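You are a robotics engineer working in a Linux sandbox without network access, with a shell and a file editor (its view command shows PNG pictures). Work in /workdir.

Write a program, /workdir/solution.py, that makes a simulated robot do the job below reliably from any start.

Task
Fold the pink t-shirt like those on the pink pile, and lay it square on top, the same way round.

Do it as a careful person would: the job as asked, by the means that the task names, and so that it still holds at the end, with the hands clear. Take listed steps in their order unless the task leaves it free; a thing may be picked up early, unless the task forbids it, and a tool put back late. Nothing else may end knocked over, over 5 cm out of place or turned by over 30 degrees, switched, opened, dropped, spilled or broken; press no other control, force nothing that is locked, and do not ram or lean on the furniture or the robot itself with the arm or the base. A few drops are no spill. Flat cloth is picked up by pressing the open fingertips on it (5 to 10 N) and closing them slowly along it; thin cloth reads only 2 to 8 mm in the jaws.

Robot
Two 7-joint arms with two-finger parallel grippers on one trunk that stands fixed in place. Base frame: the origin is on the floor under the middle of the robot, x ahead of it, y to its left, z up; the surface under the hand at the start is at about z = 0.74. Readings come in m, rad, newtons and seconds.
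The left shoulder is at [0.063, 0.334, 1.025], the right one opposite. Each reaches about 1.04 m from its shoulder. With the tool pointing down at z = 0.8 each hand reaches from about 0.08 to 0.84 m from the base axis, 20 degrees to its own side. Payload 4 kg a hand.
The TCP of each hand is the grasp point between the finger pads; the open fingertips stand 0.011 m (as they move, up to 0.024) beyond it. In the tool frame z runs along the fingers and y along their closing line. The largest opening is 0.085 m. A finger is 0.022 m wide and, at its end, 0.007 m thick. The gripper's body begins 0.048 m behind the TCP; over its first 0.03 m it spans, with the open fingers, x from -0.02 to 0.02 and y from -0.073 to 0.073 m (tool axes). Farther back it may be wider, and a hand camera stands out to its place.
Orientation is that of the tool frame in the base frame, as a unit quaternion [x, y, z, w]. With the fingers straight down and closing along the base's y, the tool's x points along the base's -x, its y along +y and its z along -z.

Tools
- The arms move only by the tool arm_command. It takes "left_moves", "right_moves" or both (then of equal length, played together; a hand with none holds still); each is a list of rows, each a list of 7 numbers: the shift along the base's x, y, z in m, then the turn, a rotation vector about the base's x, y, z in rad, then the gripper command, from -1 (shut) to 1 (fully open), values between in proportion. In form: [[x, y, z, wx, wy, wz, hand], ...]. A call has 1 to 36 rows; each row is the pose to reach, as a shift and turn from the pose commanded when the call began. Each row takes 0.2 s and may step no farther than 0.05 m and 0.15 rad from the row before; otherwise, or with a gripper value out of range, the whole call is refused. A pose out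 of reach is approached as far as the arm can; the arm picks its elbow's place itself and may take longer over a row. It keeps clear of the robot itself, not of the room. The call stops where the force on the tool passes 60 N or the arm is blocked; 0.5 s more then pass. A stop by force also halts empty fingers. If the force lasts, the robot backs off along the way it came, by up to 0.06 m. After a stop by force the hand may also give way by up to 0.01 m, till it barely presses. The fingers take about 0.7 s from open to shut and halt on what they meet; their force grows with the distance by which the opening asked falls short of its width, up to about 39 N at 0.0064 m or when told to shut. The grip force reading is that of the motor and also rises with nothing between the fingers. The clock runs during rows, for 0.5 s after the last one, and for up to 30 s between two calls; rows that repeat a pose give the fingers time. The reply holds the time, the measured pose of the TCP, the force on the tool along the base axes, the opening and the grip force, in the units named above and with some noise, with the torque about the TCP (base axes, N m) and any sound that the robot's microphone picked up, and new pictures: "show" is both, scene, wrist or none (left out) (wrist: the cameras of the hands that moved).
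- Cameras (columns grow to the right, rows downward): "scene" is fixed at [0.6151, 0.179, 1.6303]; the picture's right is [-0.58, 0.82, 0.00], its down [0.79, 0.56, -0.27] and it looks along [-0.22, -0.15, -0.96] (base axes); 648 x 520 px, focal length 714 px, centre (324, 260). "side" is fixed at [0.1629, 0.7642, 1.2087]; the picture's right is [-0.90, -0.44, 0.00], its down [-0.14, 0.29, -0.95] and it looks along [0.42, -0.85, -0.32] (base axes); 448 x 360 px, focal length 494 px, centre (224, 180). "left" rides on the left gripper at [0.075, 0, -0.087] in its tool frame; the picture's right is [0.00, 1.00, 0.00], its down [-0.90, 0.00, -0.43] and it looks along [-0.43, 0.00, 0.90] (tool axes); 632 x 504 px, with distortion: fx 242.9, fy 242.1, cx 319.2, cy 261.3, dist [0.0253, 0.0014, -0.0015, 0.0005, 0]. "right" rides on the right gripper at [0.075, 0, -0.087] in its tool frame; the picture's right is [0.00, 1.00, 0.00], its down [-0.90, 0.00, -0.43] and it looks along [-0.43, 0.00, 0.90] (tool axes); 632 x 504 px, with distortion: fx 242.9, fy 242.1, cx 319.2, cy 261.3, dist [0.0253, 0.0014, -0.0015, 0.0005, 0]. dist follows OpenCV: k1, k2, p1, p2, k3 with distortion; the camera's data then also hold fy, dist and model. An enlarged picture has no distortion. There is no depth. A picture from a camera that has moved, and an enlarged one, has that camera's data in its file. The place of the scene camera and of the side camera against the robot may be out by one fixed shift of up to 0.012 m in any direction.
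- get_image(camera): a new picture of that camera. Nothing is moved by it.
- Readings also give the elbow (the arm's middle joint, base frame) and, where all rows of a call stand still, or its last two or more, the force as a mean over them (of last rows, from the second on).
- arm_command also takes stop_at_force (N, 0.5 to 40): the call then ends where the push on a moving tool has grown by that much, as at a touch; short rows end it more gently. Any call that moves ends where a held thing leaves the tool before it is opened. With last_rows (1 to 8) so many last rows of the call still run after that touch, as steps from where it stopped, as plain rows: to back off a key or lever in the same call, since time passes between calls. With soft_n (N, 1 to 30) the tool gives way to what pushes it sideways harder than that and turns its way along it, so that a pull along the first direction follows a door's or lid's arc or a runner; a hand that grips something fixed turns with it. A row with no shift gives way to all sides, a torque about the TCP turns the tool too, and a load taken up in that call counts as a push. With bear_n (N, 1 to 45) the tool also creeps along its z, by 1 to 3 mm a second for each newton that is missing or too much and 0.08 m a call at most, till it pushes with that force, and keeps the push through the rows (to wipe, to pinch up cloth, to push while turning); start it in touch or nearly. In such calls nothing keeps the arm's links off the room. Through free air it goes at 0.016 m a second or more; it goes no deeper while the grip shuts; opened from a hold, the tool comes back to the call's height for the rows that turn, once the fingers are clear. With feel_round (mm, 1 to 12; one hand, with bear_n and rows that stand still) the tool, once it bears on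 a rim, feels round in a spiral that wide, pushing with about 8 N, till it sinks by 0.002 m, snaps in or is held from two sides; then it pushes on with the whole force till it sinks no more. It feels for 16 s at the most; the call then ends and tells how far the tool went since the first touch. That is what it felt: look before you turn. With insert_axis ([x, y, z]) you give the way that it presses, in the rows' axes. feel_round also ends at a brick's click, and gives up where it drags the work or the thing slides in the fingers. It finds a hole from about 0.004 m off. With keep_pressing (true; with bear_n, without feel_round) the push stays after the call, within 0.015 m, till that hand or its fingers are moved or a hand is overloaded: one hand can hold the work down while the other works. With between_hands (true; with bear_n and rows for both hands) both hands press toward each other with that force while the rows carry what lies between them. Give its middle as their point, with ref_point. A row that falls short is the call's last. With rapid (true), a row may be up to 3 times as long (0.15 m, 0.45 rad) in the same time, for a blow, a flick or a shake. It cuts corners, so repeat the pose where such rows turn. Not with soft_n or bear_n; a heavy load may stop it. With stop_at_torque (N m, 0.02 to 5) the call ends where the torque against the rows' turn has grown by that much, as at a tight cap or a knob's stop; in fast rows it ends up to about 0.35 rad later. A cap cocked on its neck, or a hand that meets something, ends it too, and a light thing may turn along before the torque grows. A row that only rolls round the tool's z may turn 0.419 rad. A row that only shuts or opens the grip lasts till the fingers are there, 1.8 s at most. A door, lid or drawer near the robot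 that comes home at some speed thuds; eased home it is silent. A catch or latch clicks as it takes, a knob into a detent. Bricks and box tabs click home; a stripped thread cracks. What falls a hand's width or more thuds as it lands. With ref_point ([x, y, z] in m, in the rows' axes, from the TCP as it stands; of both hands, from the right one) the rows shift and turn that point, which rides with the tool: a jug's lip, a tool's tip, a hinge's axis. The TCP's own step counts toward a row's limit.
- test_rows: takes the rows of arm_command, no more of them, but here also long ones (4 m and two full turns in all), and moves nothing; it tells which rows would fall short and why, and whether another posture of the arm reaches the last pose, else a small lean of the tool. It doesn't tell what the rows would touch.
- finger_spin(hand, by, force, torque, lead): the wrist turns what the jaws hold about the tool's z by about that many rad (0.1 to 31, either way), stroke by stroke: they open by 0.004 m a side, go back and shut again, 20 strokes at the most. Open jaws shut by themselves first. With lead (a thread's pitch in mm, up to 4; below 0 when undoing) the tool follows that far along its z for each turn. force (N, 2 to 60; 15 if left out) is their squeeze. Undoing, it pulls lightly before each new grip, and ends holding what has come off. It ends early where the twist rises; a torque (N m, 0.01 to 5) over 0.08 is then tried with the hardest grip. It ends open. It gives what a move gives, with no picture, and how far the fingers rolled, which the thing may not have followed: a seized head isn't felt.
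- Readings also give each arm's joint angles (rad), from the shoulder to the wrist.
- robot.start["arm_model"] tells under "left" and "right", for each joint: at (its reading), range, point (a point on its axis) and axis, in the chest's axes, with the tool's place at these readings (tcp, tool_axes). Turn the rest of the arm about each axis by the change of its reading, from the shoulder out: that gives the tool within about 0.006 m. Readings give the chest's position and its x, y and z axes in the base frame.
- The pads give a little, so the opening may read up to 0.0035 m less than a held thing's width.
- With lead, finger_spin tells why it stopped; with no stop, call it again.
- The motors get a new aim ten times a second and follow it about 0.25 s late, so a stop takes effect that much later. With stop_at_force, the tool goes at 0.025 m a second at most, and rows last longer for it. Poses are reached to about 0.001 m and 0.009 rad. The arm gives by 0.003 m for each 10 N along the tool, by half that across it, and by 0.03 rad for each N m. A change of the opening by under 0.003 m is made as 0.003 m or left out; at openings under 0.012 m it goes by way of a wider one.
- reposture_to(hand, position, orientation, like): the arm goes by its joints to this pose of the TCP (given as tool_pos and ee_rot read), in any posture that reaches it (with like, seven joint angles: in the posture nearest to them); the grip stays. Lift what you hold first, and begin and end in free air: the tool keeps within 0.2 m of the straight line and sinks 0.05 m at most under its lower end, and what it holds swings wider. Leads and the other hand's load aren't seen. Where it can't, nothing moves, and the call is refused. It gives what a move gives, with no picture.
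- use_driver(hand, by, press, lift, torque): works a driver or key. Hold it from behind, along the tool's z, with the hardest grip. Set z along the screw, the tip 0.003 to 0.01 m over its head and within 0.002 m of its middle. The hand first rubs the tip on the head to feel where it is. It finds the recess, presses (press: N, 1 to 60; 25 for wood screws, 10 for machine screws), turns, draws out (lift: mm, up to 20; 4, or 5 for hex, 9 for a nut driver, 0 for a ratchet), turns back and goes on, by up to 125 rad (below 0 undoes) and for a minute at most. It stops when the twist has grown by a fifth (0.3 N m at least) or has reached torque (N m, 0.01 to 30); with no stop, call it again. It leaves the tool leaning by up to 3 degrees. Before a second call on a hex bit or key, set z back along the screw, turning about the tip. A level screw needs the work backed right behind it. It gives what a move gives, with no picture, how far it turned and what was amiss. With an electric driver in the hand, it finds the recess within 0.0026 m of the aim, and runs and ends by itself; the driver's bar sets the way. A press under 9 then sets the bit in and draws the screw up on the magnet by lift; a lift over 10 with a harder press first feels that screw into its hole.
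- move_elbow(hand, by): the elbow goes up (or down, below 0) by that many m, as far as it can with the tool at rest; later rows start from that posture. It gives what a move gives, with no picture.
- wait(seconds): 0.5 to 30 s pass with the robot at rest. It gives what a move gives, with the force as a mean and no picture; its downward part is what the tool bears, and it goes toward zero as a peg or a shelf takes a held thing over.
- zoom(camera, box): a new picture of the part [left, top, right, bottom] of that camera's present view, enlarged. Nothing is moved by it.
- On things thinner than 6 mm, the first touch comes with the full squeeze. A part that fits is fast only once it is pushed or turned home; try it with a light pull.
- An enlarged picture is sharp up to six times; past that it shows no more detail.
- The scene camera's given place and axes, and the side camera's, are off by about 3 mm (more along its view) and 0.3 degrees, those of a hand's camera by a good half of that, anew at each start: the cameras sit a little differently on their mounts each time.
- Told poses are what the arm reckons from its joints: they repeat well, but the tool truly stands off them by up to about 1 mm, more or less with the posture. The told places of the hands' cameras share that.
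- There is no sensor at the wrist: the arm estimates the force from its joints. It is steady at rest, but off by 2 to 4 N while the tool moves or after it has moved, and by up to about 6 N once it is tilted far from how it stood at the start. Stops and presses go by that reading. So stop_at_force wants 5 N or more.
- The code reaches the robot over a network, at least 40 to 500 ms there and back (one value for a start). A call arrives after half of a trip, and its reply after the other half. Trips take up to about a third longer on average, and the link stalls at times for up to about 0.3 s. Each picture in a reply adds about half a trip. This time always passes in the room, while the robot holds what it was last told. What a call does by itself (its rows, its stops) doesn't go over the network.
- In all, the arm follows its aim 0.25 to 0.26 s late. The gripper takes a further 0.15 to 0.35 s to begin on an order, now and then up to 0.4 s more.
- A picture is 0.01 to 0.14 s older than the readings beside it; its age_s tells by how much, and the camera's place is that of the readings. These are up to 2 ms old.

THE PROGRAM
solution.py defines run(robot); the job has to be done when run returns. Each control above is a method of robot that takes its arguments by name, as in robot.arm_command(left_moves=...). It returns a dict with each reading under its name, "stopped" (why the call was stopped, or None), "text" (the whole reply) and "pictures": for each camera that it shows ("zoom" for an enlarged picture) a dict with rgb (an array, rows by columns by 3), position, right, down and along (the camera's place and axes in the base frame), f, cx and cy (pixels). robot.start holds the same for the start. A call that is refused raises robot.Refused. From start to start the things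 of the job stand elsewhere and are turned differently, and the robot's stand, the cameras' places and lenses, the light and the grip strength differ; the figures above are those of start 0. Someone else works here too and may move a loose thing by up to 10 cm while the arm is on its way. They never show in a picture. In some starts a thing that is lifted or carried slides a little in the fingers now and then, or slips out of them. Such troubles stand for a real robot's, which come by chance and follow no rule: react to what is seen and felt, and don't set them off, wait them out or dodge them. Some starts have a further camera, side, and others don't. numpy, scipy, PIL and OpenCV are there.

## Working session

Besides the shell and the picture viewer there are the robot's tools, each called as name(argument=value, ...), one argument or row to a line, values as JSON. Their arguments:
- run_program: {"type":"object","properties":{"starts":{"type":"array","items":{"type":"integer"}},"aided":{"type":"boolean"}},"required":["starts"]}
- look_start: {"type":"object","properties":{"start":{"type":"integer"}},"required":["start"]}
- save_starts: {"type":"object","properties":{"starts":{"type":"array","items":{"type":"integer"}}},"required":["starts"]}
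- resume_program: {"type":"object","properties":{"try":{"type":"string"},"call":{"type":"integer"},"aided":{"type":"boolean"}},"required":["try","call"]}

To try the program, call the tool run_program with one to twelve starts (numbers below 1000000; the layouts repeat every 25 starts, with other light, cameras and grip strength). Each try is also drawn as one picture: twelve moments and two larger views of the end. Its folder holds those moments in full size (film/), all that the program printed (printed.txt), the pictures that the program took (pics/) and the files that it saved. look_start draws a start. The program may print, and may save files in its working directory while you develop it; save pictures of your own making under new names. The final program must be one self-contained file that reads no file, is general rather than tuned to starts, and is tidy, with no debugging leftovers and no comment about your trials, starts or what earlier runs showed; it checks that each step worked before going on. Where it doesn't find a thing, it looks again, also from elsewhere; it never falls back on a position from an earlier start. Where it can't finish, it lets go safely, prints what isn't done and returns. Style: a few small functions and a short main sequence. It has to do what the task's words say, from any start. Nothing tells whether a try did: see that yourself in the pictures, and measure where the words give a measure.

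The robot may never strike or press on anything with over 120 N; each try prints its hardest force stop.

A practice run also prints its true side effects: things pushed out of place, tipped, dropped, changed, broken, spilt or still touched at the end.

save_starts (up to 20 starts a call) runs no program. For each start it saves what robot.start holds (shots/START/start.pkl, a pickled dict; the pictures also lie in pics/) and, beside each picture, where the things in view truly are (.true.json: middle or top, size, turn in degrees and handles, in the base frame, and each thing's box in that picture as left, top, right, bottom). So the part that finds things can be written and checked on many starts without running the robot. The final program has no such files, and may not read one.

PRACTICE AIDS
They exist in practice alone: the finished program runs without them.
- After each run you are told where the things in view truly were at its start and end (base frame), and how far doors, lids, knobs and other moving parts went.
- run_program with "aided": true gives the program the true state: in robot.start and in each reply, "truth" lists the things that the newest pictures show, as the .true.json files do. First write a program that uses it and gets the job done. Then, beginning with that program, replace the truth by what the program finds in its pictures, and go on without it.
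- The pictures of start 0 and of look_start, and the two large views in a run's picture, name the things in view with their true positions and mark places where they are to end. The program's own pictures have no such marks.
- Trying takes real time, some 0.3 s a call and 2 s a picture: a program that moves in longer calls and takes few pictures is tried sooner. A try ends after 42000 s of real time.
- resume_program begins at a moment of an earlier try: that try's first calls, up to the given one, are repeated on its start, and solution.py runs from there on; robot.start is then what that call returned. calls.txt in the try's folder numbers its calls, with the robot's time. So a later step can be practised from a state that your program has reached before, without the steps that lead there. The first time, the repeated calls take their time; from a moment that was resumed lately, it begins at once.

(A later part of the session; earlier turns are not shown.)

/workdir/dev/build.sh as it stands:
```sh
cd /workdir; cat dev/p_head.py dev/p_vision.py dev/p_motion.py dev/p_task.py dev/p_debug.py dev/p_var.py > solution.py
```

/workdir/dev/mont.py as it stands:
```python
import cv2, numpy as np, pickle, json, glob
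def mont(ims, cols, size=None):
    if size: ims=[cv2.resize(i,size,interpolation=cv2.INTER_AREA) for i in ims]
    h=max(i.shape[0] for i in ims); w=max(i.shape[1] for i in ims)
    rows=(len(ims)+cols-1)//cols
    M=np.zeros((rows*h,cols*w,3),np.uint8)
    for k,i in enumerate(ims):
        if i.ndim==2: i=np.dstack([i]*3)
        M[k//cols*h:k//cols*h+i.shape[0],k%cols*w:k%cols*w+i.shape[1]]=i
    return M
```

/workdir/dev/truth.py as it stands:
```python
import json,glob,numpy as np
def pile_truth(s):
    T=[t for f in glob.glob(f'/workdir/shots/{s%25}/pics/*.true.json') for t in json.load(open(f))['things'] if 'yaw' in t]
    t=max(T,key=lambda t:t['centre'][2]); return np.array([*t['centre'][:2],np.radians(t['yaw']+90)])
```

```bash
cd /workdir && cat dev/p_vision.py
```

```text
# ---------------------------------------------------------------- seeing

def to_cell(points):
    return (np.asarray(points) - ORIGIN) / CELL


def cells_of(mask):
    return np.argwhere(mask) * CELL + ORIGIN


def lookup(field, points):
    return ndimage.map_coordinates(field, np.moveaxis(to_cell(points), -1, 0), order=1, mode='nearest')


def polygon(corners):
    mask = np.zeros(GRID, np.uint8)
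    return cv2.fillPoly(mask, [np.round(to_cell(corners)[:, ::-1] * 8).astype(np.int32)], 1, shift=3) > 0


def depth_in(mask):
    """Distance to the mask's edge, positive inside."""
    inside, outside = (cv2.distanceTransform(m.astype(np.uint8), cv2.DIST_L2, 5) for m in (mask, ~mask))
    return np.where(mask, inside - 0.5, 0.5 - outside).clip(-500, 500) * CELL


def largest(mask):
    labels, count = ndimage.label(mask)
    return labels == 1 + np.argmax(np.bincount(labels.ravel())[1:]) if count else mask


def contour(mask):
    chains, _ = cv2.findContours(mask.astype(np.uint8), cv2.RETR_EXTERNAL, cv2.CHAIN_APPROX_NONE)
    return max(chains, key=len)[:, 0, ::-1] * CELL + ORIGIN


def area(mask):
    return mask.sum() * CELL ** 2


def from_above(picture, z):
    """A hand camera's picture laid on the plane at height z, and how well it shows each cell."""
    axes = np.array([picture['right'], picture['down'], picture['along']], np.float32)
    cells = np.moveaxis(np.indices(GRID), 0, -1) * CELL + ORIGIN
    rays = (np.dstack([cells, np.full(GRID, z)]) - picture['position']).astype(np.float32)
    x, y, depth = np.moveaxis(rays @ axes.T, -1, 0)
    x, y = (np.clip(v / np.maximum(depth, 1e-3), -3, 3) for v in (x, y))
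    k1, k2, p1, p2, k3 = picture.get('dist', np.zeros(5))
    r2 = x * x + y * y
    radial = 1 + r2 * (k1 + r2 * (k2 + r2 * k3))
    column = picture['cx'] + picture['f'] * (x * radial + 2 * p1 * x * y + p2 * (r2 + 2 * x * x))
    row = picture['cy'] + picture.get('fy', picture['f']) * (y * radial + p1 * (r2 + 2 * y * y) + 2 * p2 * x * y)
    clear_of_fingers = y < 0.13
    seen = (depth > 0.05) & (column > 2) & (column < picture['rgb'].shape[1] - 3) & (row > 2) & clear_of_fingers
    rgb = cv2.remap(picture['rgb'].astype(np.float32), column.astype(np.float32), row.astype(np.float32),
                    cv2.INTER_LINEAR)
    return cv2.GaussianBlur(rgb, (0, 0), 0.7), seen * np.abs(rays[..., 2]) / np.linalg.norm(rays, axis=2)


def pinkness(rgb):
    return (rgb[..., 0] + rgb[..., 2] - 2 * rgb[..., 1]) / (rgb.sum(axis=-1) + 30)


def hidden_by(pile, eye, z):
    """The cells at height z that the pile (x, y, heading, top) covers for an eye."""
    base = placed(pile, rectangle(FOLDED + 0.04))
    top = eye[:2] + (base - eye[:2]) * (eye[2] - z) / (eye[2] - pile[3])
    return polygon(cv2.convexHull(np.vstack([base, top]).astype(np.float32))[:, 0])


class View:
    """Where pink cloth lies, pieced together from pictures."""

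    def __init__(self, pictures, z=TABLE + 0.005, pile=None):
        best, self.pink = np.zeros(GRID), np.zeros(GRID, bool)
        for picture in pictures:
            rgb, quality = from_above(picture, z)
            if pile is not None:
                quality[hidden_by(pile, picture['position'], z)] = 0
            self.pink = np.where(quality > best, pinkness(rgb) > 0.115, self.pink)
            best = np.maximum(best, quality)
        self.seen = best > 0
        self.cloth = ndimage.binary_opening(ndimage.binary_fill_holes(self.pink))
        self.printed = self.cloth & ~self.pink


def find_table(pictures):
    """The convex patch of table colour around the pink things."""
    found = np.zeros(GRID, bool)
    for picture in pictures:
        rgb, quality = from_above(picture, TABLE)
        away = -depth_in(ndimage.binary_opening((pinkness(rgb) > 0.115) & (quality > 0), iterations=4))
        around = (away > 0.02) & (away < 0.05) & (quality > 0)
        if around.any():
            ratio = rgb / np.median(rgb[around], axis=0)
            smooth = ndimage.gaussian_gradient_magnitude(np.log(rgb.sum(axis=2) + 10), 2) < 0.02
            alike = (ratio.min(axis=2) > 0.6) & (np.ptp(ratio, axis=2) < 0.16) & smooth & (quality > 0)
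            labels, _ = ndimage.label(ndimage.binary_opening(alike, iterations=3))
            votes = np.bincount(labels[around], minlength=2)[1:]
            found |= ndimage.binary_dilation(labels == 1 + np.argmax(votes), iterations=3)
    if not found.any():
        raise Setback('the table is not in sight')
    return polygon(cv2.convexHull(cells_of(found).astype(np.float32))[:, 0])


def misfit(depth, points, normals):
    """How far each point of an outline lies from a cloth's edge that faces the same way."""
    return np.max([np.abs(lookup(depth, points + normals * by) + by) for by in (-0.008, 0.008)], axis=0)


def fit_outline(mask, corners, tolerance=0.015, spill=0.0):
    """The frame that lays an outline best on the mask's edge, and its cost; spill weighs cloth outside of it."""
    depth = depth_in(mask)
    points, normals = spaced(corners, 0.008)
    edge = np.vstack([chain[::4, 0, ::-1] for chain in cv2.findContours(
        mask.astype(np.uint8), cv2.RETR_EXTERNAL, cv2.CHAIN_APPROX_NONE)[0]]) * CELL + ORIGIN
    middle = ORIGIN + np.array(GRID) * CELL / 2
    outside = np.clip(-depth_in(polygon(middle + corners)) - 0.01, 0, 0.04)

    def cost(frames, every=1):
        frames = np.atleast_2d(frames)
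        turns = np.array([[np.sin(frames[:, 2]), -np.cos(frames[:, 2])], heading(frames[:, 2])])
        spots, faces = (np.einsum('pi,ijf->fpj', v[::every], turns) for v in (points, normals))
        own = np.einsum('fpj,ijf->fpi', edge[::every] - frames[:, None, :2], turns)
        return (np.minimum(misfit(depth, spots + frames[:, None, :2], faces), tolerance).mean(axis=1)
                + spill * lookup(outside, middle + own).mean(axis=1))

    facing = angle([-lookup(slope, edge) for slope in np.gradient(ndimage.gaussian_filter(depth, 4))])
    frames = np.array([(*(spot - placed(np.array([0, 0, turn]), point)), turn)
                       for spot, face in zip(edge, facing) for point, normal in zip(points[::7], normals[::7])
                       for turn in face - angle(normal) + np.pi / 2 + np.array([-0.1, 0.1])])
    fits = [optimize.minimize(lambda f: cost(f)[0], frame, method='Nelder-Mead', options={
        'initial_simplex': frame + np.vstack([np.zeros(3), np.diag([0.005, 0.005, 0.05])]), 'xatol': 3e-4})
        for frame in frames[np.argsort(cost(frames, 3))[:16]]]
    best = min(fits, key=lambda fit: fit.fun)
    return np.array([*best.x[:2], wrap(best.x[2])]), best.fun


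def box_around(mask):
    """The frame and size of the least rectangle around a mask."""
    middle, size, turn = cv2.minAreaRect(cells_of(mask).astype(np.float32))
    return np.array([*middle, np.radians(turn + 90)]), np.array(size) + CELL


def find_folded(view):
    """The frame and size of a folded t-shirt, headed for its collar: the print lies away from that."""
    if area(view.cloth) < 0.03:
        raise Setback('no folded t-shirt is in sight')
    frame, error = fit_outline(view.cloth, rectangle(np.full(2, FOLDED.mean())), 0.02)
    core = (depth_in(view.cloth) > 0.07) & polygon(placed(frame, rectangle(FOLDED - 0.08)))
    mask = view.cloth & (depth_in(core) > -0.078)
    if error > 0.014 or area(view.printed & mask) < 4e-4:
        raise Setback('no folded t-shirt is in sight')
    frame, size = box_around(mask)
    quarters = np.round(wrap(angle(frame[:2] - cells_of(view.printed & mask).mean(axis=0)) - frame[2]) / (np.pi / 2))
    return np.array([*frame[:2], wrap(frame[2] + quarters * np.pi / 2)]), size[::-1] if quarters % 2 else size


def height_of_print(pictures, frame):
    """The height at which two pictures agree on the print inside a frame."""
    patch = polygon(placed(frame, rectangle(FOLDED - 0.05)))
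    low, high = TABLE, TABLE + 0.1
    for _ in range(2):
        heights = np.linspace(low, high, 9)
        scores = [np.corrcoef([pinkness(from_above(p, z)[0][patch]) for p in pictures])[0, 1] for z in heights]
        z = heights[np.argmax(scores)]
        low, high = z - 0.01, z + 0.01
    return z


def protrusions(mask):
    """Tips that stand out of a heap, with their headings; those set off by notches, as a sleeve is, come first."""
    beyond = -depth_in(depth_in(mask) > min(0.035, 0.8 * depth_in(mask).max())) - 0.035
    notches = (depth_in(depth_in(mask) > -0.04) > 0.042) & ~mask
    labels, count = ndimage.label(mask & (beyond > 0.004))
    found = []
    for part in (labels == label for label in range(1, count + 1)):
        if area(part) > 1e-4:
            cells, out = cells_of(part), beyond[part]
            tip, root = cells[out > out.max() - 0.006].mean(axis=0), cells[out < out.min() + 0.004].mean(axis=0)
            found.append((area(part) * (area(notches & (depth_in(part) > -0.03)) + 2e-5), tip, angle(tip - root)))
    return [(tip, way) for _, tip, way in sorted(found, key=lambda f: -f[0])]


def farthest(mask, near, way, radius):
    """The point of the mask's edge, within a radius of a place, that lies farthest along a direction."""
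    edge = contour(mask)
    edge = edge[np.linalg.norm(edge - near, axis=1) < radius]
    if not len(edge):
        raise Setback('a corner of the t-shirt is not where it belongs')
    return edge[np.argmax(edge @ way)]


def edge_near(mask, point, way):
    """Where the mask's edge crosses the line through a point, going along a direction."""
    steps = np.arange(-0.05, 0.05, 0.001)
    inside = lookup(mask.astype(float), point + steps[:, None] * way) > 0.5
    if not inside.any():
        raise Setback('an edge of the t-shirt is not where it belongs')
    return point + steps[inside].max() * way


def shows_front(view, frame):
    return area(view.printed & polygon(placed(frame, rectangle(np.array([0.16, 0.13])) + (0, -0.14)))) > 4e-4



def matches(mask, frame, corners):
    """The share of a stretch of the outline that lies on the mask's edge."""
    points, normals = spaced(corners, 0.004)
    return np.mean(misfit(depth_in(mask), placed(frame, points), placed(frame, normals) - frame[:2]) < 0.015)
```

```bash
cd /workdir && cat dev/seq.py && cat dev/geo.py | head -60 && ls runs | head -60 && python3 dev/seq.py 006 0,1,2,4,5,8,10,15,19,21,3,24 2>&1 | tail -3
```

```text
"""python3 dev/seq.py RUN starts [from] [cols] [half] : one row per try with every look"""
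from v import *
run=sys.argv[1]; starts=[int(s) for s in sys.argv[2].split(',')] if sys.argv[2] else None
first=int(sys.argv[3]) if len(sys.argv)>3 else 30; cols=int(sys.argv[4]) if len(sys.argv)>4 else 5; half=float(sys.argv[5]) if len(sys.argv)>5 else .34
ims=[]
for s,d in dirs(run,starts):
    G=[g for g in groups(d) if int(os.path.basename(g[0])[:3])>=first and len(g)>1]
    row=[]
    for g in G[:cols]:
        pics=[loadpic(f) for f in g]; c=centre(pics,.745)
        im,px=show(pics,(c[0]-half,c[0]+half,c[1]-half,c[1]+half),scale=min(1500/cols,300)/(2*half/CELL)); label(im,f'{s} #{os.path.basename(g[0])[:3]}'); row.append(im)
    ims+=row+[np.zeros((5,5,3),np.uint8)]*(cols-len(row))
cv2.imwrite('/workdir/tmp/a.png',mont(ims,cols))
import sys; sys.path.insert(0,'/workdir/dev')
from mont import *
from base import project
def ortho(pic, x0=0.1,x1=1.2,y0=-1.1,y1=1.1,res=0.005,z=0.74):
    X,Y=np.meshgrid(np.arange(x1,x0,-res),np.arange(y1,y0,-res),indexing='ij')
    P=np.dstack([X,Y,np.full_like(X,z)])
    uv=project(pic,P).astype(np.float32)
    ok=((P-pic['position'])@pic['along'])>0.05
    im=cv2.remap(pic['rgb'],uv[...,0],uv[...,1],cv2.INTER_LINEAR)
    im[~ok]=0
    return im
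def loadpic(f):
    p=json.load(open(f[:-4]+'.json'))
    p={k:(np.array(v) if isinstance(v,list) else v) for k,v in p.items()}
    p['rgb']=cv2.imread(f)[:,:,::-1].copy(); return p
003_start0
004_start0
004_start1
004_start2
005_start0
005_start1
005_start15
005_start16
005_start2
005_start22
005_start24
005_start25
005_start26
005_start6
005_start8
005_start9
006_start0
006_start1
006_start10
006_start15
006_start19
006_start2
006_start21
006_start24
006_start3
006_start4
006_start5
006_start8
007_start0
007_start1
007_start10
007_start15
007_start19
007_start2
007_start21
007_start24
007_start3
007_start4
007_start5
007_start8
```

```bash
cd /workdir && grep -n "def lay_flat" -A60 runs/006_start0/solution.py | head -120; tail -12 runs/006_start0/solution.py
```

```text
630:    def lay_flat(self, collar):
631-        """Hang the t-shirt by its shoulders and lay it on its front."""
632-        arms, turn_over = self.arms, shows_front(self.view, collar)
633-        grip = np.array([V['shoulder'], np.interp(V['shoulder'], *PATTERN[:7].T)])
634-        outward = {side: unit(placed(collar, (side * 0.45, 0.9)) - collar[:2]) for side in (-1, 1)}
635-        edges = {side: edge_near(self.shirt, placed(collar, grip * (side, 1)), outward[side]) for side in (-1, 1)}
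636-        side_of = dict(zip(share(edges[-1], edges[1]), (-1, 1)))
637-        swapped = side_of['left'] == 1
638-        log('front up', turn_over, 'swapped', swapped)
639-        turn_over = turn_over != swapped
640-        flat = self.plan_flat(grip, turn_over)
641-        ends = {h: placed(flat, ((grip[0] - 0.016) * SIDE[h] * (1 if turn_over else -1), grip[1] - 0.03)) for h in HANDS}
642-        turn = angle(ends['left'] - ends['right']) - angle(edges[side_of['left']] - edges[side_of['right']])
643-        arms.pinch(choose({h: pinch_options(h, edges[s] - 0.012 * outward[s], angle(outward[s]), then=turn)
644-                           for h, s in side_of.items()}))
645-        self.hang_and_lay(ends, flat[2], turn, LENGTH + grip[1] - 0.03)
646-        self.look(placed(flat, (0, -LENGTH / 2)))
647-
648-    def fold(self, edges, crease, way, layers):
649-        """Take two points of an edge over the crease, a line through a point square to the direction of the fold."""
650-        bite, plans = V['bite'], []
651-        for hands in (HANDS, HANDS[::-1]):
652-            points = dict(zip(hands, edges))
653-            grips, cost = cheapest({h: pinch_options(h, p + (bite - PINCH / 2) * way, angle(way))
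654-                                    for h, p in points.items()})
655-            ways = []
656-            for part, height in ((0.25, 0.5), (0.5, 0.75), (0.75, 0.55), (1, 0)):
657-                options = {}
658-                for hand, point in points.items():
659-                    free = (crease - point) @ way - bite
660-                    end = point + way * (2 * free + bite - V['drag'] - 0.0015 * layers)
661-                    spot = [*(grips[hand][:2] + (end - grips[hand][:2]) * part),
662-                            TABLE + max(height * free, 0.012 + 0.003 * layers)]
663-                    options[hand] = hold_options(hand, spot, grips[hand][3], -way * V['pitch'] * part)
664-                poses, more = cheapest(options)
665-                ways, cost = ways + [poses], cost + more / 4
666-            plans.append((cost, grips, ways))
667-        cost, grips, ways = min(plans, key=lambda plan: plan[0])
668-        log('fold costs', np.array([p[0] for p in plans]), *grips.values(), *ways[-1].values())
669-        self.arms.pinch(grips)
670-        self.arms.carry(*ways, speed=0.15)
671-        self.arms.release()
672-
673-    def fold_side(self, frame, side, width):
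674-        out = placed(frame, (side, 0)) - frame[:2]
675-        along = heading(frame[2])
676-        cuff = farthest(self.shirt, placed(frame, (side * 0.25, -0.16)), out, 0.13)
677-        sleeve = edge_near(self.shirt, cuff - 0.025 * along, out)
678-        hem = edge_near(self.shirt, placed(frame, (side * 0.125, -LENGTH)), -along)
679-        corner = edge_near(self.shirt, hem + 0.04 * out + 0.022 * along, out)
680-        log('side', side, within(frame, [cuff, sleeve, hem, corner]))
681-        self.fold([sleeve, corner], placed(frame, (side * width, 0)), -out, 2)
682-        self.look(placed(frame, (0, -LENGTH / 2)))
683-
684-    def fold_half(self, frame):
685-        along = heading(frame[2])
686-        edges = [edge_near(self.shirt, placed(frame, (side * 0.085, -0.02)), along) for side in (-1, 1)]
687-        self.fold(edges, placed(frame, (0, -LENGTH / 2)), -along, 6)
688-        self.look(placed(frame, (0, -0.75 * LENGTH)), 0.35, TABLE + 0.012)
689-
690-    def stack(self, way):
def run(robot):
    global V
    k = IDS.get(robot.start['left_tool_pos'][0], 0)
    V = variant(k); log('variant', k, V)
    _run(_Spy(robot))
IDS = {0.4891: 0, 0.5042: 1, 0.4931: 2, 0.5338: 3, 0.3743: 4, 0.4823: 5, 0.4836: 6, 0.4319: 7, 0.4306: 8, 0.4651: 9, 0.4804: 10, 0.4671: 11, 0.4195: 12, 0.4987: 13, 0.4521: 14, 0.4237: 15, 0.484: 16, 0.4729: 17, 0.376: 18, 0.4659: 19, 0.4941: 20, 0.5335: 21, 0.4379: 22, 0.5295: 23, 0.4133: 24, 0.4922: 25, 0.5061: 26}
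def variant(k):
    L = [0, 1, 2, 4, 5, 8, 10, 15, 19, 21, 3, 24]
    i = L.index(k) if k in L else 1
    lead, spots = {4: ((0, -1), [0]), 0: ((0, -1), [0]), 5: ((0, -1), [0]), 21: ((1, 0), [0]), 1: ((1, 0), [0]), 8: ((1, 0), [0]),
                   2: ((0, -1), [-.08, .08]), 10: ((0, -1), [-.08, .08]), 19: ((0, -1), [-.08, .08]), 15: ((0, 1), [-.08, .08]), 3: ((0, 1), [0]), 24: ((0, 1), [-.08, .08])}.get(k, ((0, -1), [0]))
    return dict(shoulder=[0.12, 0.15, 0.18, 0.21][i % 4], bite=[0.03, 0.022, 0.03][i // 4], pitch=[0.6, 0.6, 0.0][i // 4], drag=0.012, lead=lead, spots=spots)
```

View /workdir/tmp/a.png

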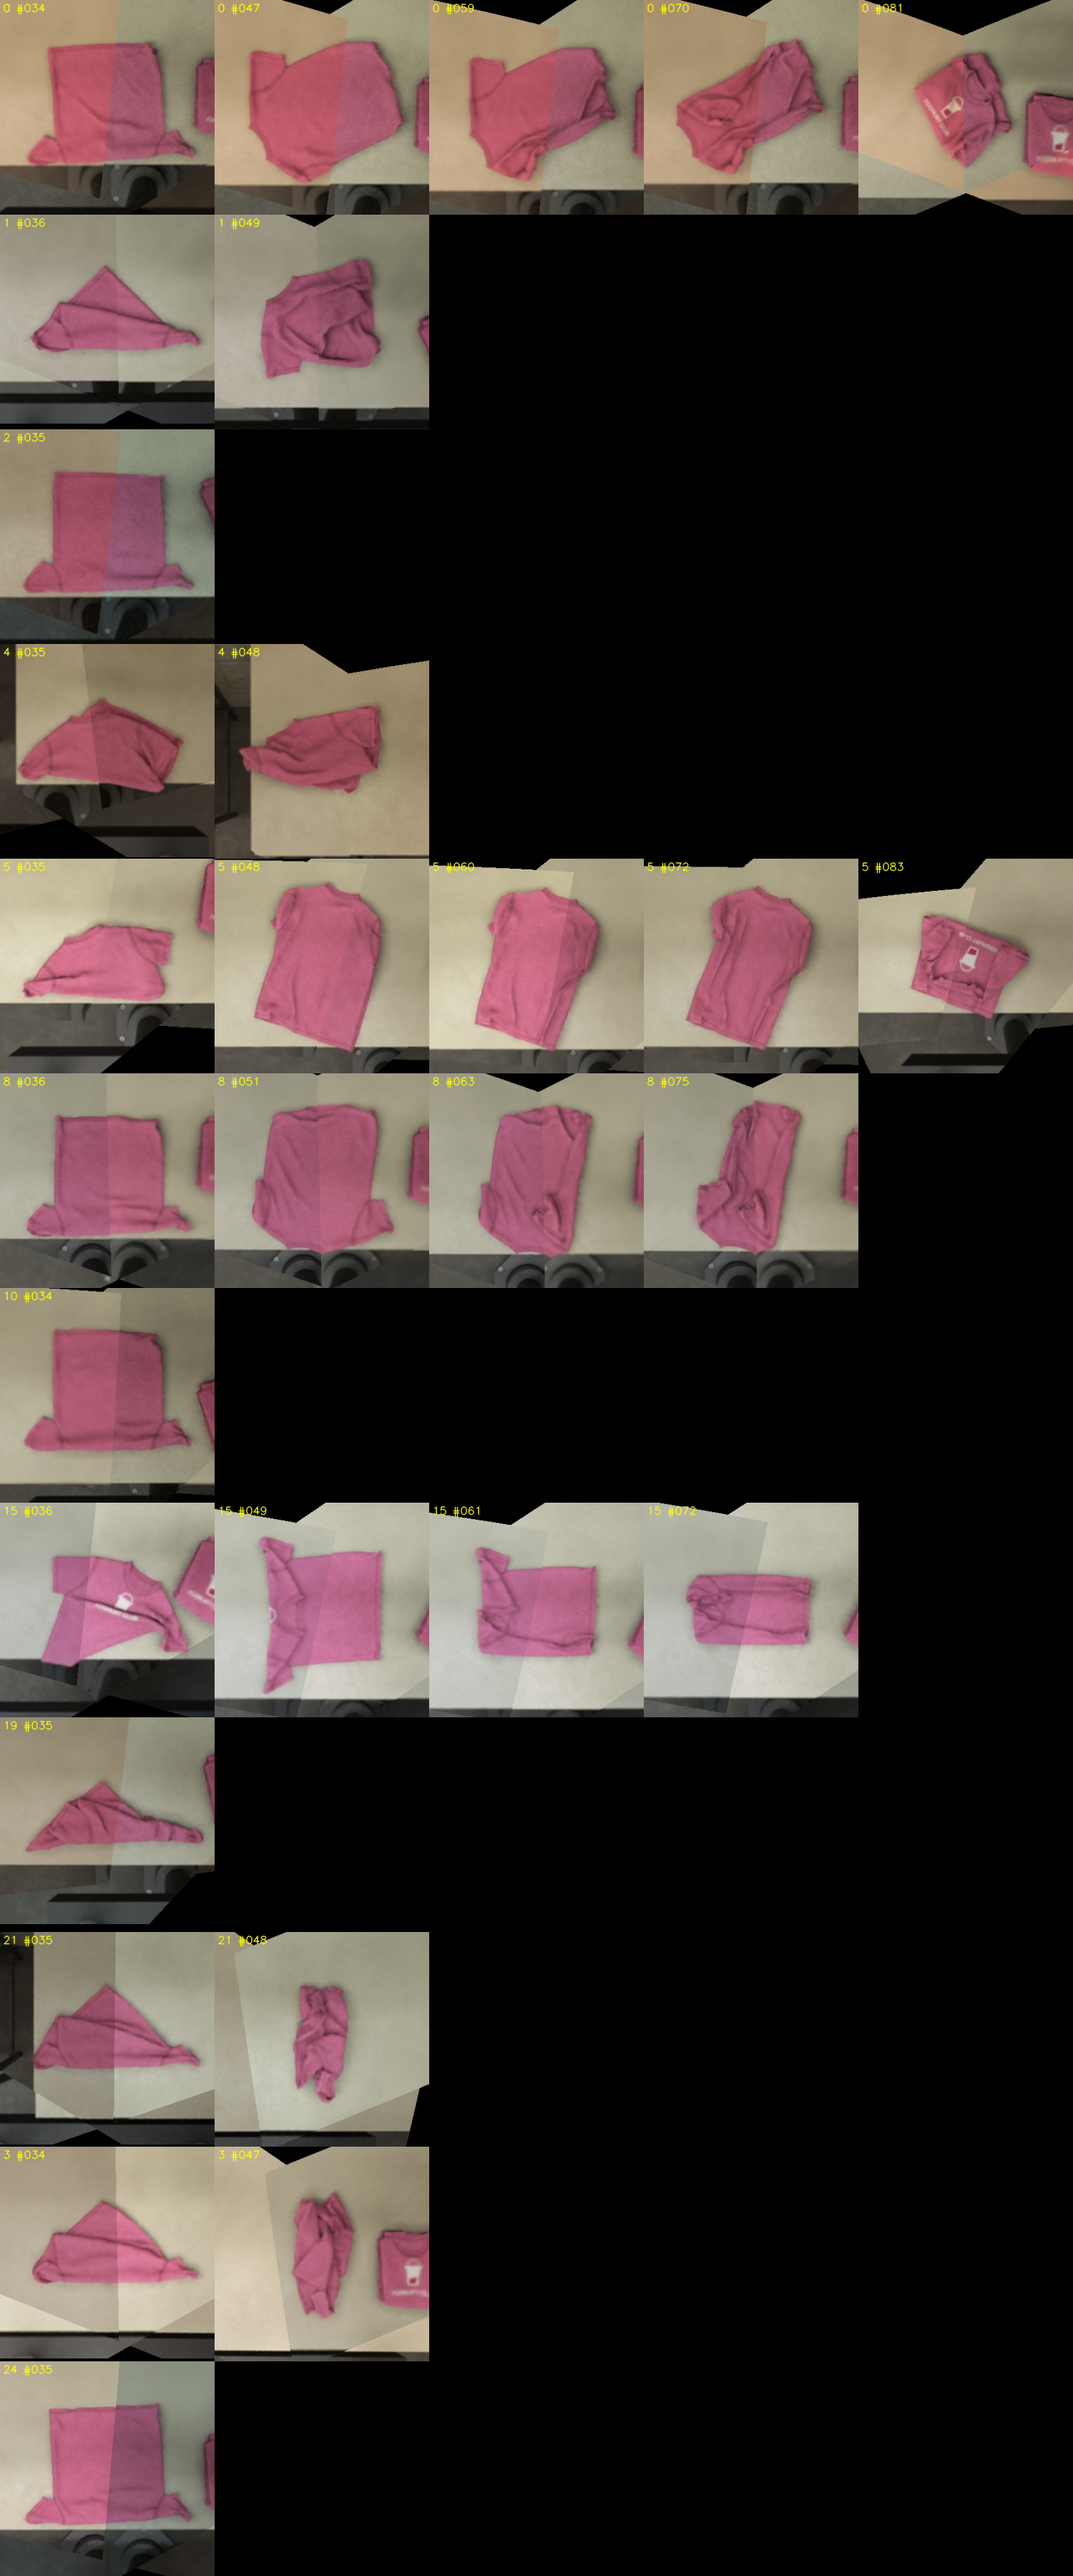

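```bash
cd /workdir && python3 dev/seq.py 007 0,1,2,4,5,8,10,15,19,21,3,24 30 4 2>&1 | tail -3; python3 -c "
import cv2
a=cv2.imread('/workdir/tmp/a.png'); print(a.shape)
h=a.shape[0]//2
import numpy as np
cv2.imwrite('/workdir/tmp/a.png',np.hstack([a[:h],a[h:2*h]]))"
```

```text
(3600, 1200, 3)
```

View /workdir/tmp/a.png

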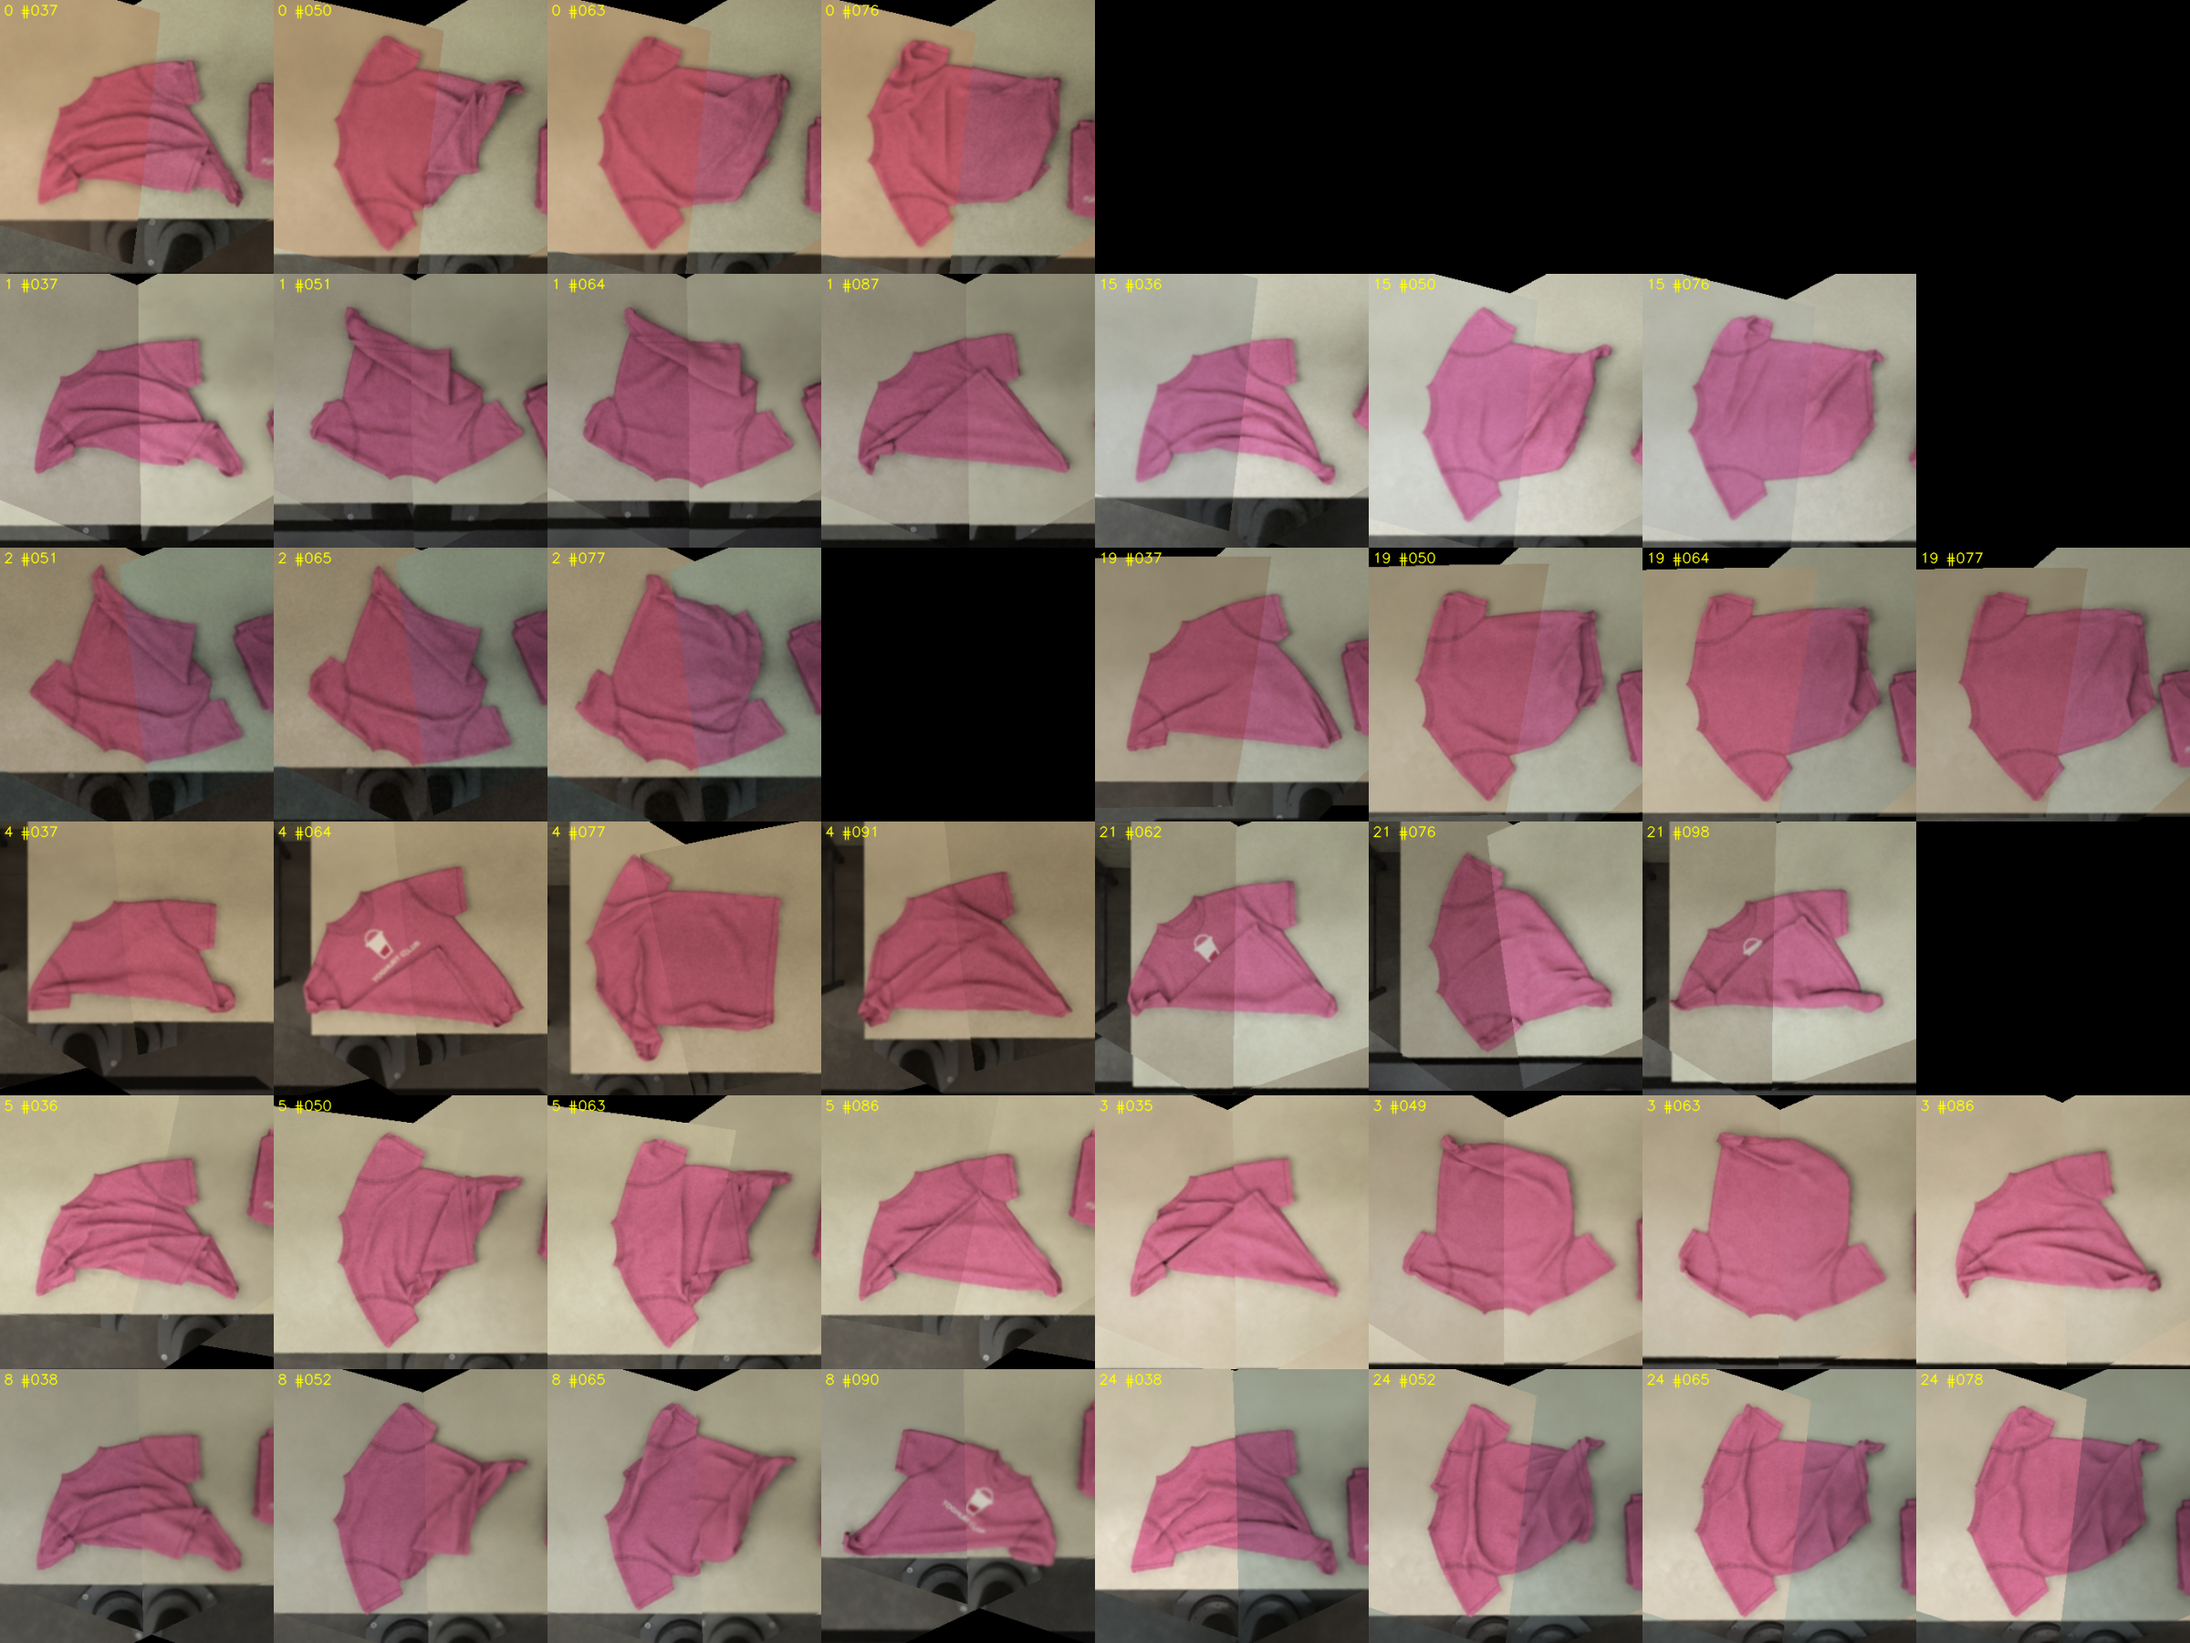

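```bash
cd /workdir && cat dev/mock.py | head -120; cat dev/mk.sh; python3 - <<'E'
import sys; sys.path.insert(0,'dev')
from truth import *
import numpy as np
for k in range(25):
    print(k, np.round(pile_truth(k),2).tolist(), end=' | ')
E
grep -h "^pile" runs/007_start*/log.txt
```

```text
"""Kinematic stand-in with drawn pictures: catches coding errors, unreachable poses and near collisions."""
import pickle, numpy as np, json, glob, cv2, sys, time
from scipy.spatial.transform import Rotation as Rot
sys.path.insert(0, '/workdir'); import solution as M
PINK = (220, 110, 160)
class Mock:
    class Refused(Exception): pass
    def __init__(s, n):
        s.start = pickle.load(open(f'/workdir/shots/{n}/start.pkl', 'rb'))
        T = [t for f in glob.glob(f'/workdir/shots/{n}/pics/*.true.json') for t in json.load(open(f))['things']]
        p = ([t for t in T if 'yaw' in t] + [dict(centre=[.66, -.53], yaw=-90)])[0]; s.pile = np.array([*p['centre'][:2], np.radians(p['yaw'] + 90)])
        s.st = dict(s.start); pics = [s.start['pictures'][h] for h in M.HANDS]
        c = M.cells_of(M.find_table(pics)); x0, y1 = c[:, 0].min(), c[:, 1].max()
        s.table = M.polygon(np.array([(x0, y1), (x0 + .8, y1), (x0 + .8, y1 - 1.3), (x0, y1 - 1.3)]))
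        h = [t for t in T if 'own_corners' in t][0]; c, sl = np.array(h['centre'][:2]), np.array(h['own_corners'][2][:2])
        s.shirt = (np.linalg.norm(np.moveaxis(np.indices(M.GRID), 0, -1) * M.CELL + M.ORIGIN - c, axis=2) < 0.08) | M.polygon(M.placed(np.array([*sl, M.angle(sl - c)]), [(-.02, 0), (.02, 0), (.02, -.12), (-.02, -.12)]))
        s.print = s.shirt & False
        s.shut = {h: False for h in M.HANDS}; s.stage = 0; s.worst = (1, 1); s.grab = {}; s.npic = 0
    def tip(s, h): return np.array(s.st[h + '_tool_pos']) + M.TIP * Rot.from_quat(s.st[h + '_ee_rot']).apply([0, 0, 1])
    def pose(s, p, R, w):
        z = R.apply([0, 0, 1]); l = M.unit(z[:2]) * np.arccos(np.clip(-z[2], -1, 1))
        yaw = M.angle((Rot.from_rotvec([-l[1], l[0], 0]) * R).apply([1, 0, 0]))
        return np.r_[p + M.TIP * z, yaw, l, w]
    def arm_command(s, **kw):
        s.st = dict(s.st); k = 3 if kw.get('rapid') else 1; track = {}; s.st['stopped'] = None
        n = len(kw.get('left_moves') or kw.get('right_moves')); assert 1 <= n <= 36
        if 'stop_at_force' in kw and len(kw) > 2:
            n = n // 2 + 1; s.st['stopped'] = 'force'
        for h in M.HANDS:
            rows = (kw.get(h + '_moves') or [[0] * 6 + [-1 if s.shut[h] else s.st[h + '_grip_width'] / 0.0425 - 1]] * n)[:n]
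            p0, r0 = np.array(s.st[h + '_tool_pos']), Rot.from_quat(s.st[h + '_ee_rot']); prev = np.zeros(7); track[h] = []
            q = list(s.st[h + '_joint angles']); last = s.pose(p0, r0, 0)
            for r in map(np.array, rows):
                assert np.linalg.norm(r[:3] - prev[:3]) <= 0.05 * k + 1e-9, 'step'
                assert (Rot.from_rotvec(r[3:6]) * Rot.from_rotvec(prev[3:6]).inv()).magnitude() <= 0.15 * k, 'turn'
                prev = r; R = Rot.from_rotvec(r[3:6]) * r0; P = s.pose(p0 + r[:3], R, (r[6] + 1) * 0.0425)
                q[6] -= M.SIDE[h] * M.wrap(P[3] - M.azimuth(h, P) - last[3] + M.azimuth(h, last)); last = P
                if abs(q[6]) > 2.75: print('   !! q7', h, round(q[6], 2))
                track[h].append(M.arm_shape(h, P))
            s.st[h + '_tool_pos'] = list(p0 + r[:3]); s.st[h + '_ee_rot'] = list(R.as_quat()); s.st[h + '_grip_width'] = max(0.004, (r[6] + 1) * 0.0425)
            s.st[h + '_joint angles'] = q; s.st[h + '_elbow'] = [0, 0, 0]
            if r[6] < -0.99 and not s.shut[h]: s.grab[h] = s.tip(h)[:2]
            track[h + 'open'] = s.shut[h] and r[6] > -0.99; s.shut[h] = r[6] < -0.99
        slack = min(t[0][0] for h in M.HANDS for t in track[h]); gap = min(M.gaps_between(a[1], b[1])[0, 0] for a, b in zip(track['left'], track['right']))
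        if slack < -0.005 or gap < 0.01: print('   !! stage', s.stage, 't', round(s.st['clock'], 1), 'slack', round(slack, 3), 'gap', round(gap, 3), np.round(s.tip('left'), 2), np.round(s.tip('right'), 2))
        if track['leftopen'] or track['rightopen']: s.released([h for h in M.HANDS if track[h + 'open']])
        s.st['clock'] += n * 0.2 + 0.8; s.before = getattr(s, 'now', None); s.now = (s.tip('left') + s.tip('right'))[:2] / 2
        if n > 3 and not s.st['stopped']: s.came = M.unit(s.now - s.before) if s.before is not None else None
        return s.st
    def released(s, hands):
        s.stage += 1; L, R = s.tip('left')[:2], s.tip('right')[:2]; mid = (L + R) / 2
        if s.stage == 1:
            f = np.array([0, 0, 0.0]); a, b = np.array([-0.255, -0.14]), np.array([0.15, -0.46])
            f[2] = M.angle(L - R) - M.angle(M.placed(f, a) - M.placed(f, b)); f[:2] = L - M.placed(f, a)
            s.shirt = M.polygon(M.placed(f, M.OUTLINE[4:-1]))
        elif s.stage == 2:
            s.shirt = M.polygon(M.placed(s.flat, M.OUTLINE))
        elif len(hands) == 2 or s.stage <= 5:
            g = np.mean([s.grab[h] for h in hands], axis=0); c = (g + mid) / 2; way = M.unit(mid - g)
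            P = M.cells_of(s.shirt); d = (P - c) @ way; P = P - 2 * np.minimum(d, 0)[:, None] * way
            m = np.zeros(M.GRID, bool); m[tuple(np.round(M.to_cell(P)).astype(int).T)] = True; s.shirt = M.ndimage.binary_closing(m, iterations=2)
    def get_image(s, camera):
        R = Rot.from_quat(s.st[camera + '_ee_rot']); p = dict(s.start['pictures'][camera]); p['dist'] = np.zeros(5)
        p['position'] = np.array(s.st[camera + '_tool_pos']) + R.apply([0.075, 0, -0.087])
        p['right'], p['down'], p['along'] = R.apply([[0, 1, 0], [-0.903, 0, -0.429], [-0.429, 0, 0.903]])
        v, u = np.indices((504, 632)); ray = ((u - p['cx']) / p['f'])[..., None] * p['right'] + ((v - p['cy']) / p['fy'])[..., None] * p['down'] + p['along']
        at = lambda z: (p['position'] + ray * ((z - p['position'][2]) / np.minimum(ray[..., 2], -1e-3))[..., None])[..., :2]
        rgb = np.full((504, 632, 3), 60, np.uint8); P = at(0.745); L = lambda m, P: M.lookup(m.astype(float), P) > 0.5
        rgb[L(s.table, P)] = (170, 150, 120); shirt = s.shirt
        held = [h for h in M.HANDS if s.shut[h]]
        if s.stage == 0 and held:
            t = s.tip(held[0])[:2]; w = M.TRAIL
            shirt = M.polygon(M.placed(np.array([*t, w]), np.array([(0, 0), (.06, -.3), (0, -.43), (-.06, -.3)])))
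        rgb[L(shirt & ~s.print, P)] = PINK; rgb[L(s.print, P)] = 240; Q = M.within(s.pile, at(0.781))
        rgb[(abs(Q) < M.FOLDED / 2).all(axis=2)] = PINK
        rgb[((abs(Q - (0, -0.07)) < (0.06, 0.015)).all(axis=2) | (abs(Q - (0, -0.02)) < (0.02, 0.02)).all(axis=2))] = 240
        s.npic += 1
        return {**s.st, 'pictures': {camera: {**p, 'rgb': rgb}}}
_plan = M.Job.plan_flat
def plan(job, *a):
    r = _plan(job, *a); job.arms.robot.r.flat = r[0]; return r
M.Job.plan_flat = plan
if __name__ == '__main__':
    for n in sys.argv[1:]:
        t = time.time(); m = Mock(int(n)); print('== start', n); M.run(m); print('   clock', round(m.st['clock']), 'stage', m.stage, 'pics', m.npic, 'cpu', round(time.time() - t))
cd /workdir; sh dev/build.sh; mkdir -p tmp/a tmp/b; rm -f tmp/a/log.txt tmp/b/log.txt
(cd tmp/a; python3 ../../dev/mock.py $1 > ../m1.txt 2>&1) & (cd tmp/b; python3 ../../dev/mock.py $2 > ../m2.txt 2>&1); wait; cat tmp/m1.txt tmp/m2.txt
0 [0.54, -0.29, -0.09] | 1 [0.43, -0.41, 0.37] | 2 [0.61, -0.38, 0.37] | 3 [0.44, -0.47, -0.02] | 4 [0.62, -0.76, 0.17] | 5 [0.65, -0.25, -0.21] | 6 [0.53, -0.4, -0.26] | 7 [0.45, -0.21, -0.28] | 8 [0.64, -0.35, -0.12] | 9 [0.5, -0.33, 0.16] | 10 [0.45, -0.21, 0.24] | 11 [0.5, -0.19, -0.21] | 12 [0.54, -0.2, -0.49] | 13 [0.53, -0.26, -0.16] | 14 [0.58, -0.22, -0.3] | 15 [0.57, -0.34, -0.52] | 16 [0.53, -0.36, 0.37] | 17 [0.5, -0.29, 0.42] | pile [0.542, -0.288, -0.108, 0.775] table [0.33, -0.548] [1.074, 0.746]
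pile [0.431, -0.409, 0.339, 0.775] table [0.232, -0.648] [1.03, 0.654]
pile [0.453, -0.209, 0.23, 0.775] table [0.232, -0.596] [1.03, 0.7]
pile [0.572, -0.343, -0.528, 0.778] table [0.334, -0.646] [1.08, 0.644]
pile [0.525, -0.154, 0.133, 0.775] table [0.286, -0.544] [1.076, 0.752]
pile [0.612, -0.386, 0.33, 0.775] table [0.332, -0.696] [1.08, 0.6]
pile [0.4, -0.797, 0.124, 0.775] table [0.182, -1.098] [0.978, 0.202]
pile [0.561, -0.342, 0.0, 0.78] table [0.382, -0.702] [1.08, 0.598]
pile [0.441, -0.474, 0.0, 0.775] table [0.178, -0.796] [0.98, 0.5]
pile [0.613, -0.767, 0.168, 0.775] table [0.332, -1.1] [1.08, 0.152]
pile [0.657, -0.249, -0.227, 0.78] table [0.334, -0.64] [1.078, 0.648]
pile [0.636, -0.353, -0.149, 0.775] table [0.378, -0.696] [1.08, 0.594]Traceback (most recent call last):
  File "<stdin>", line 5, in <module>
  File "/workdir/dev/truth.py", line 4, in pile_truth
    t=max(T,key=lambda t:t['centre'][2]); return np.array([*t['centre'][:2],np.radians(t['yaw']+90)])
ValueError: max() iterable argument is empty
```

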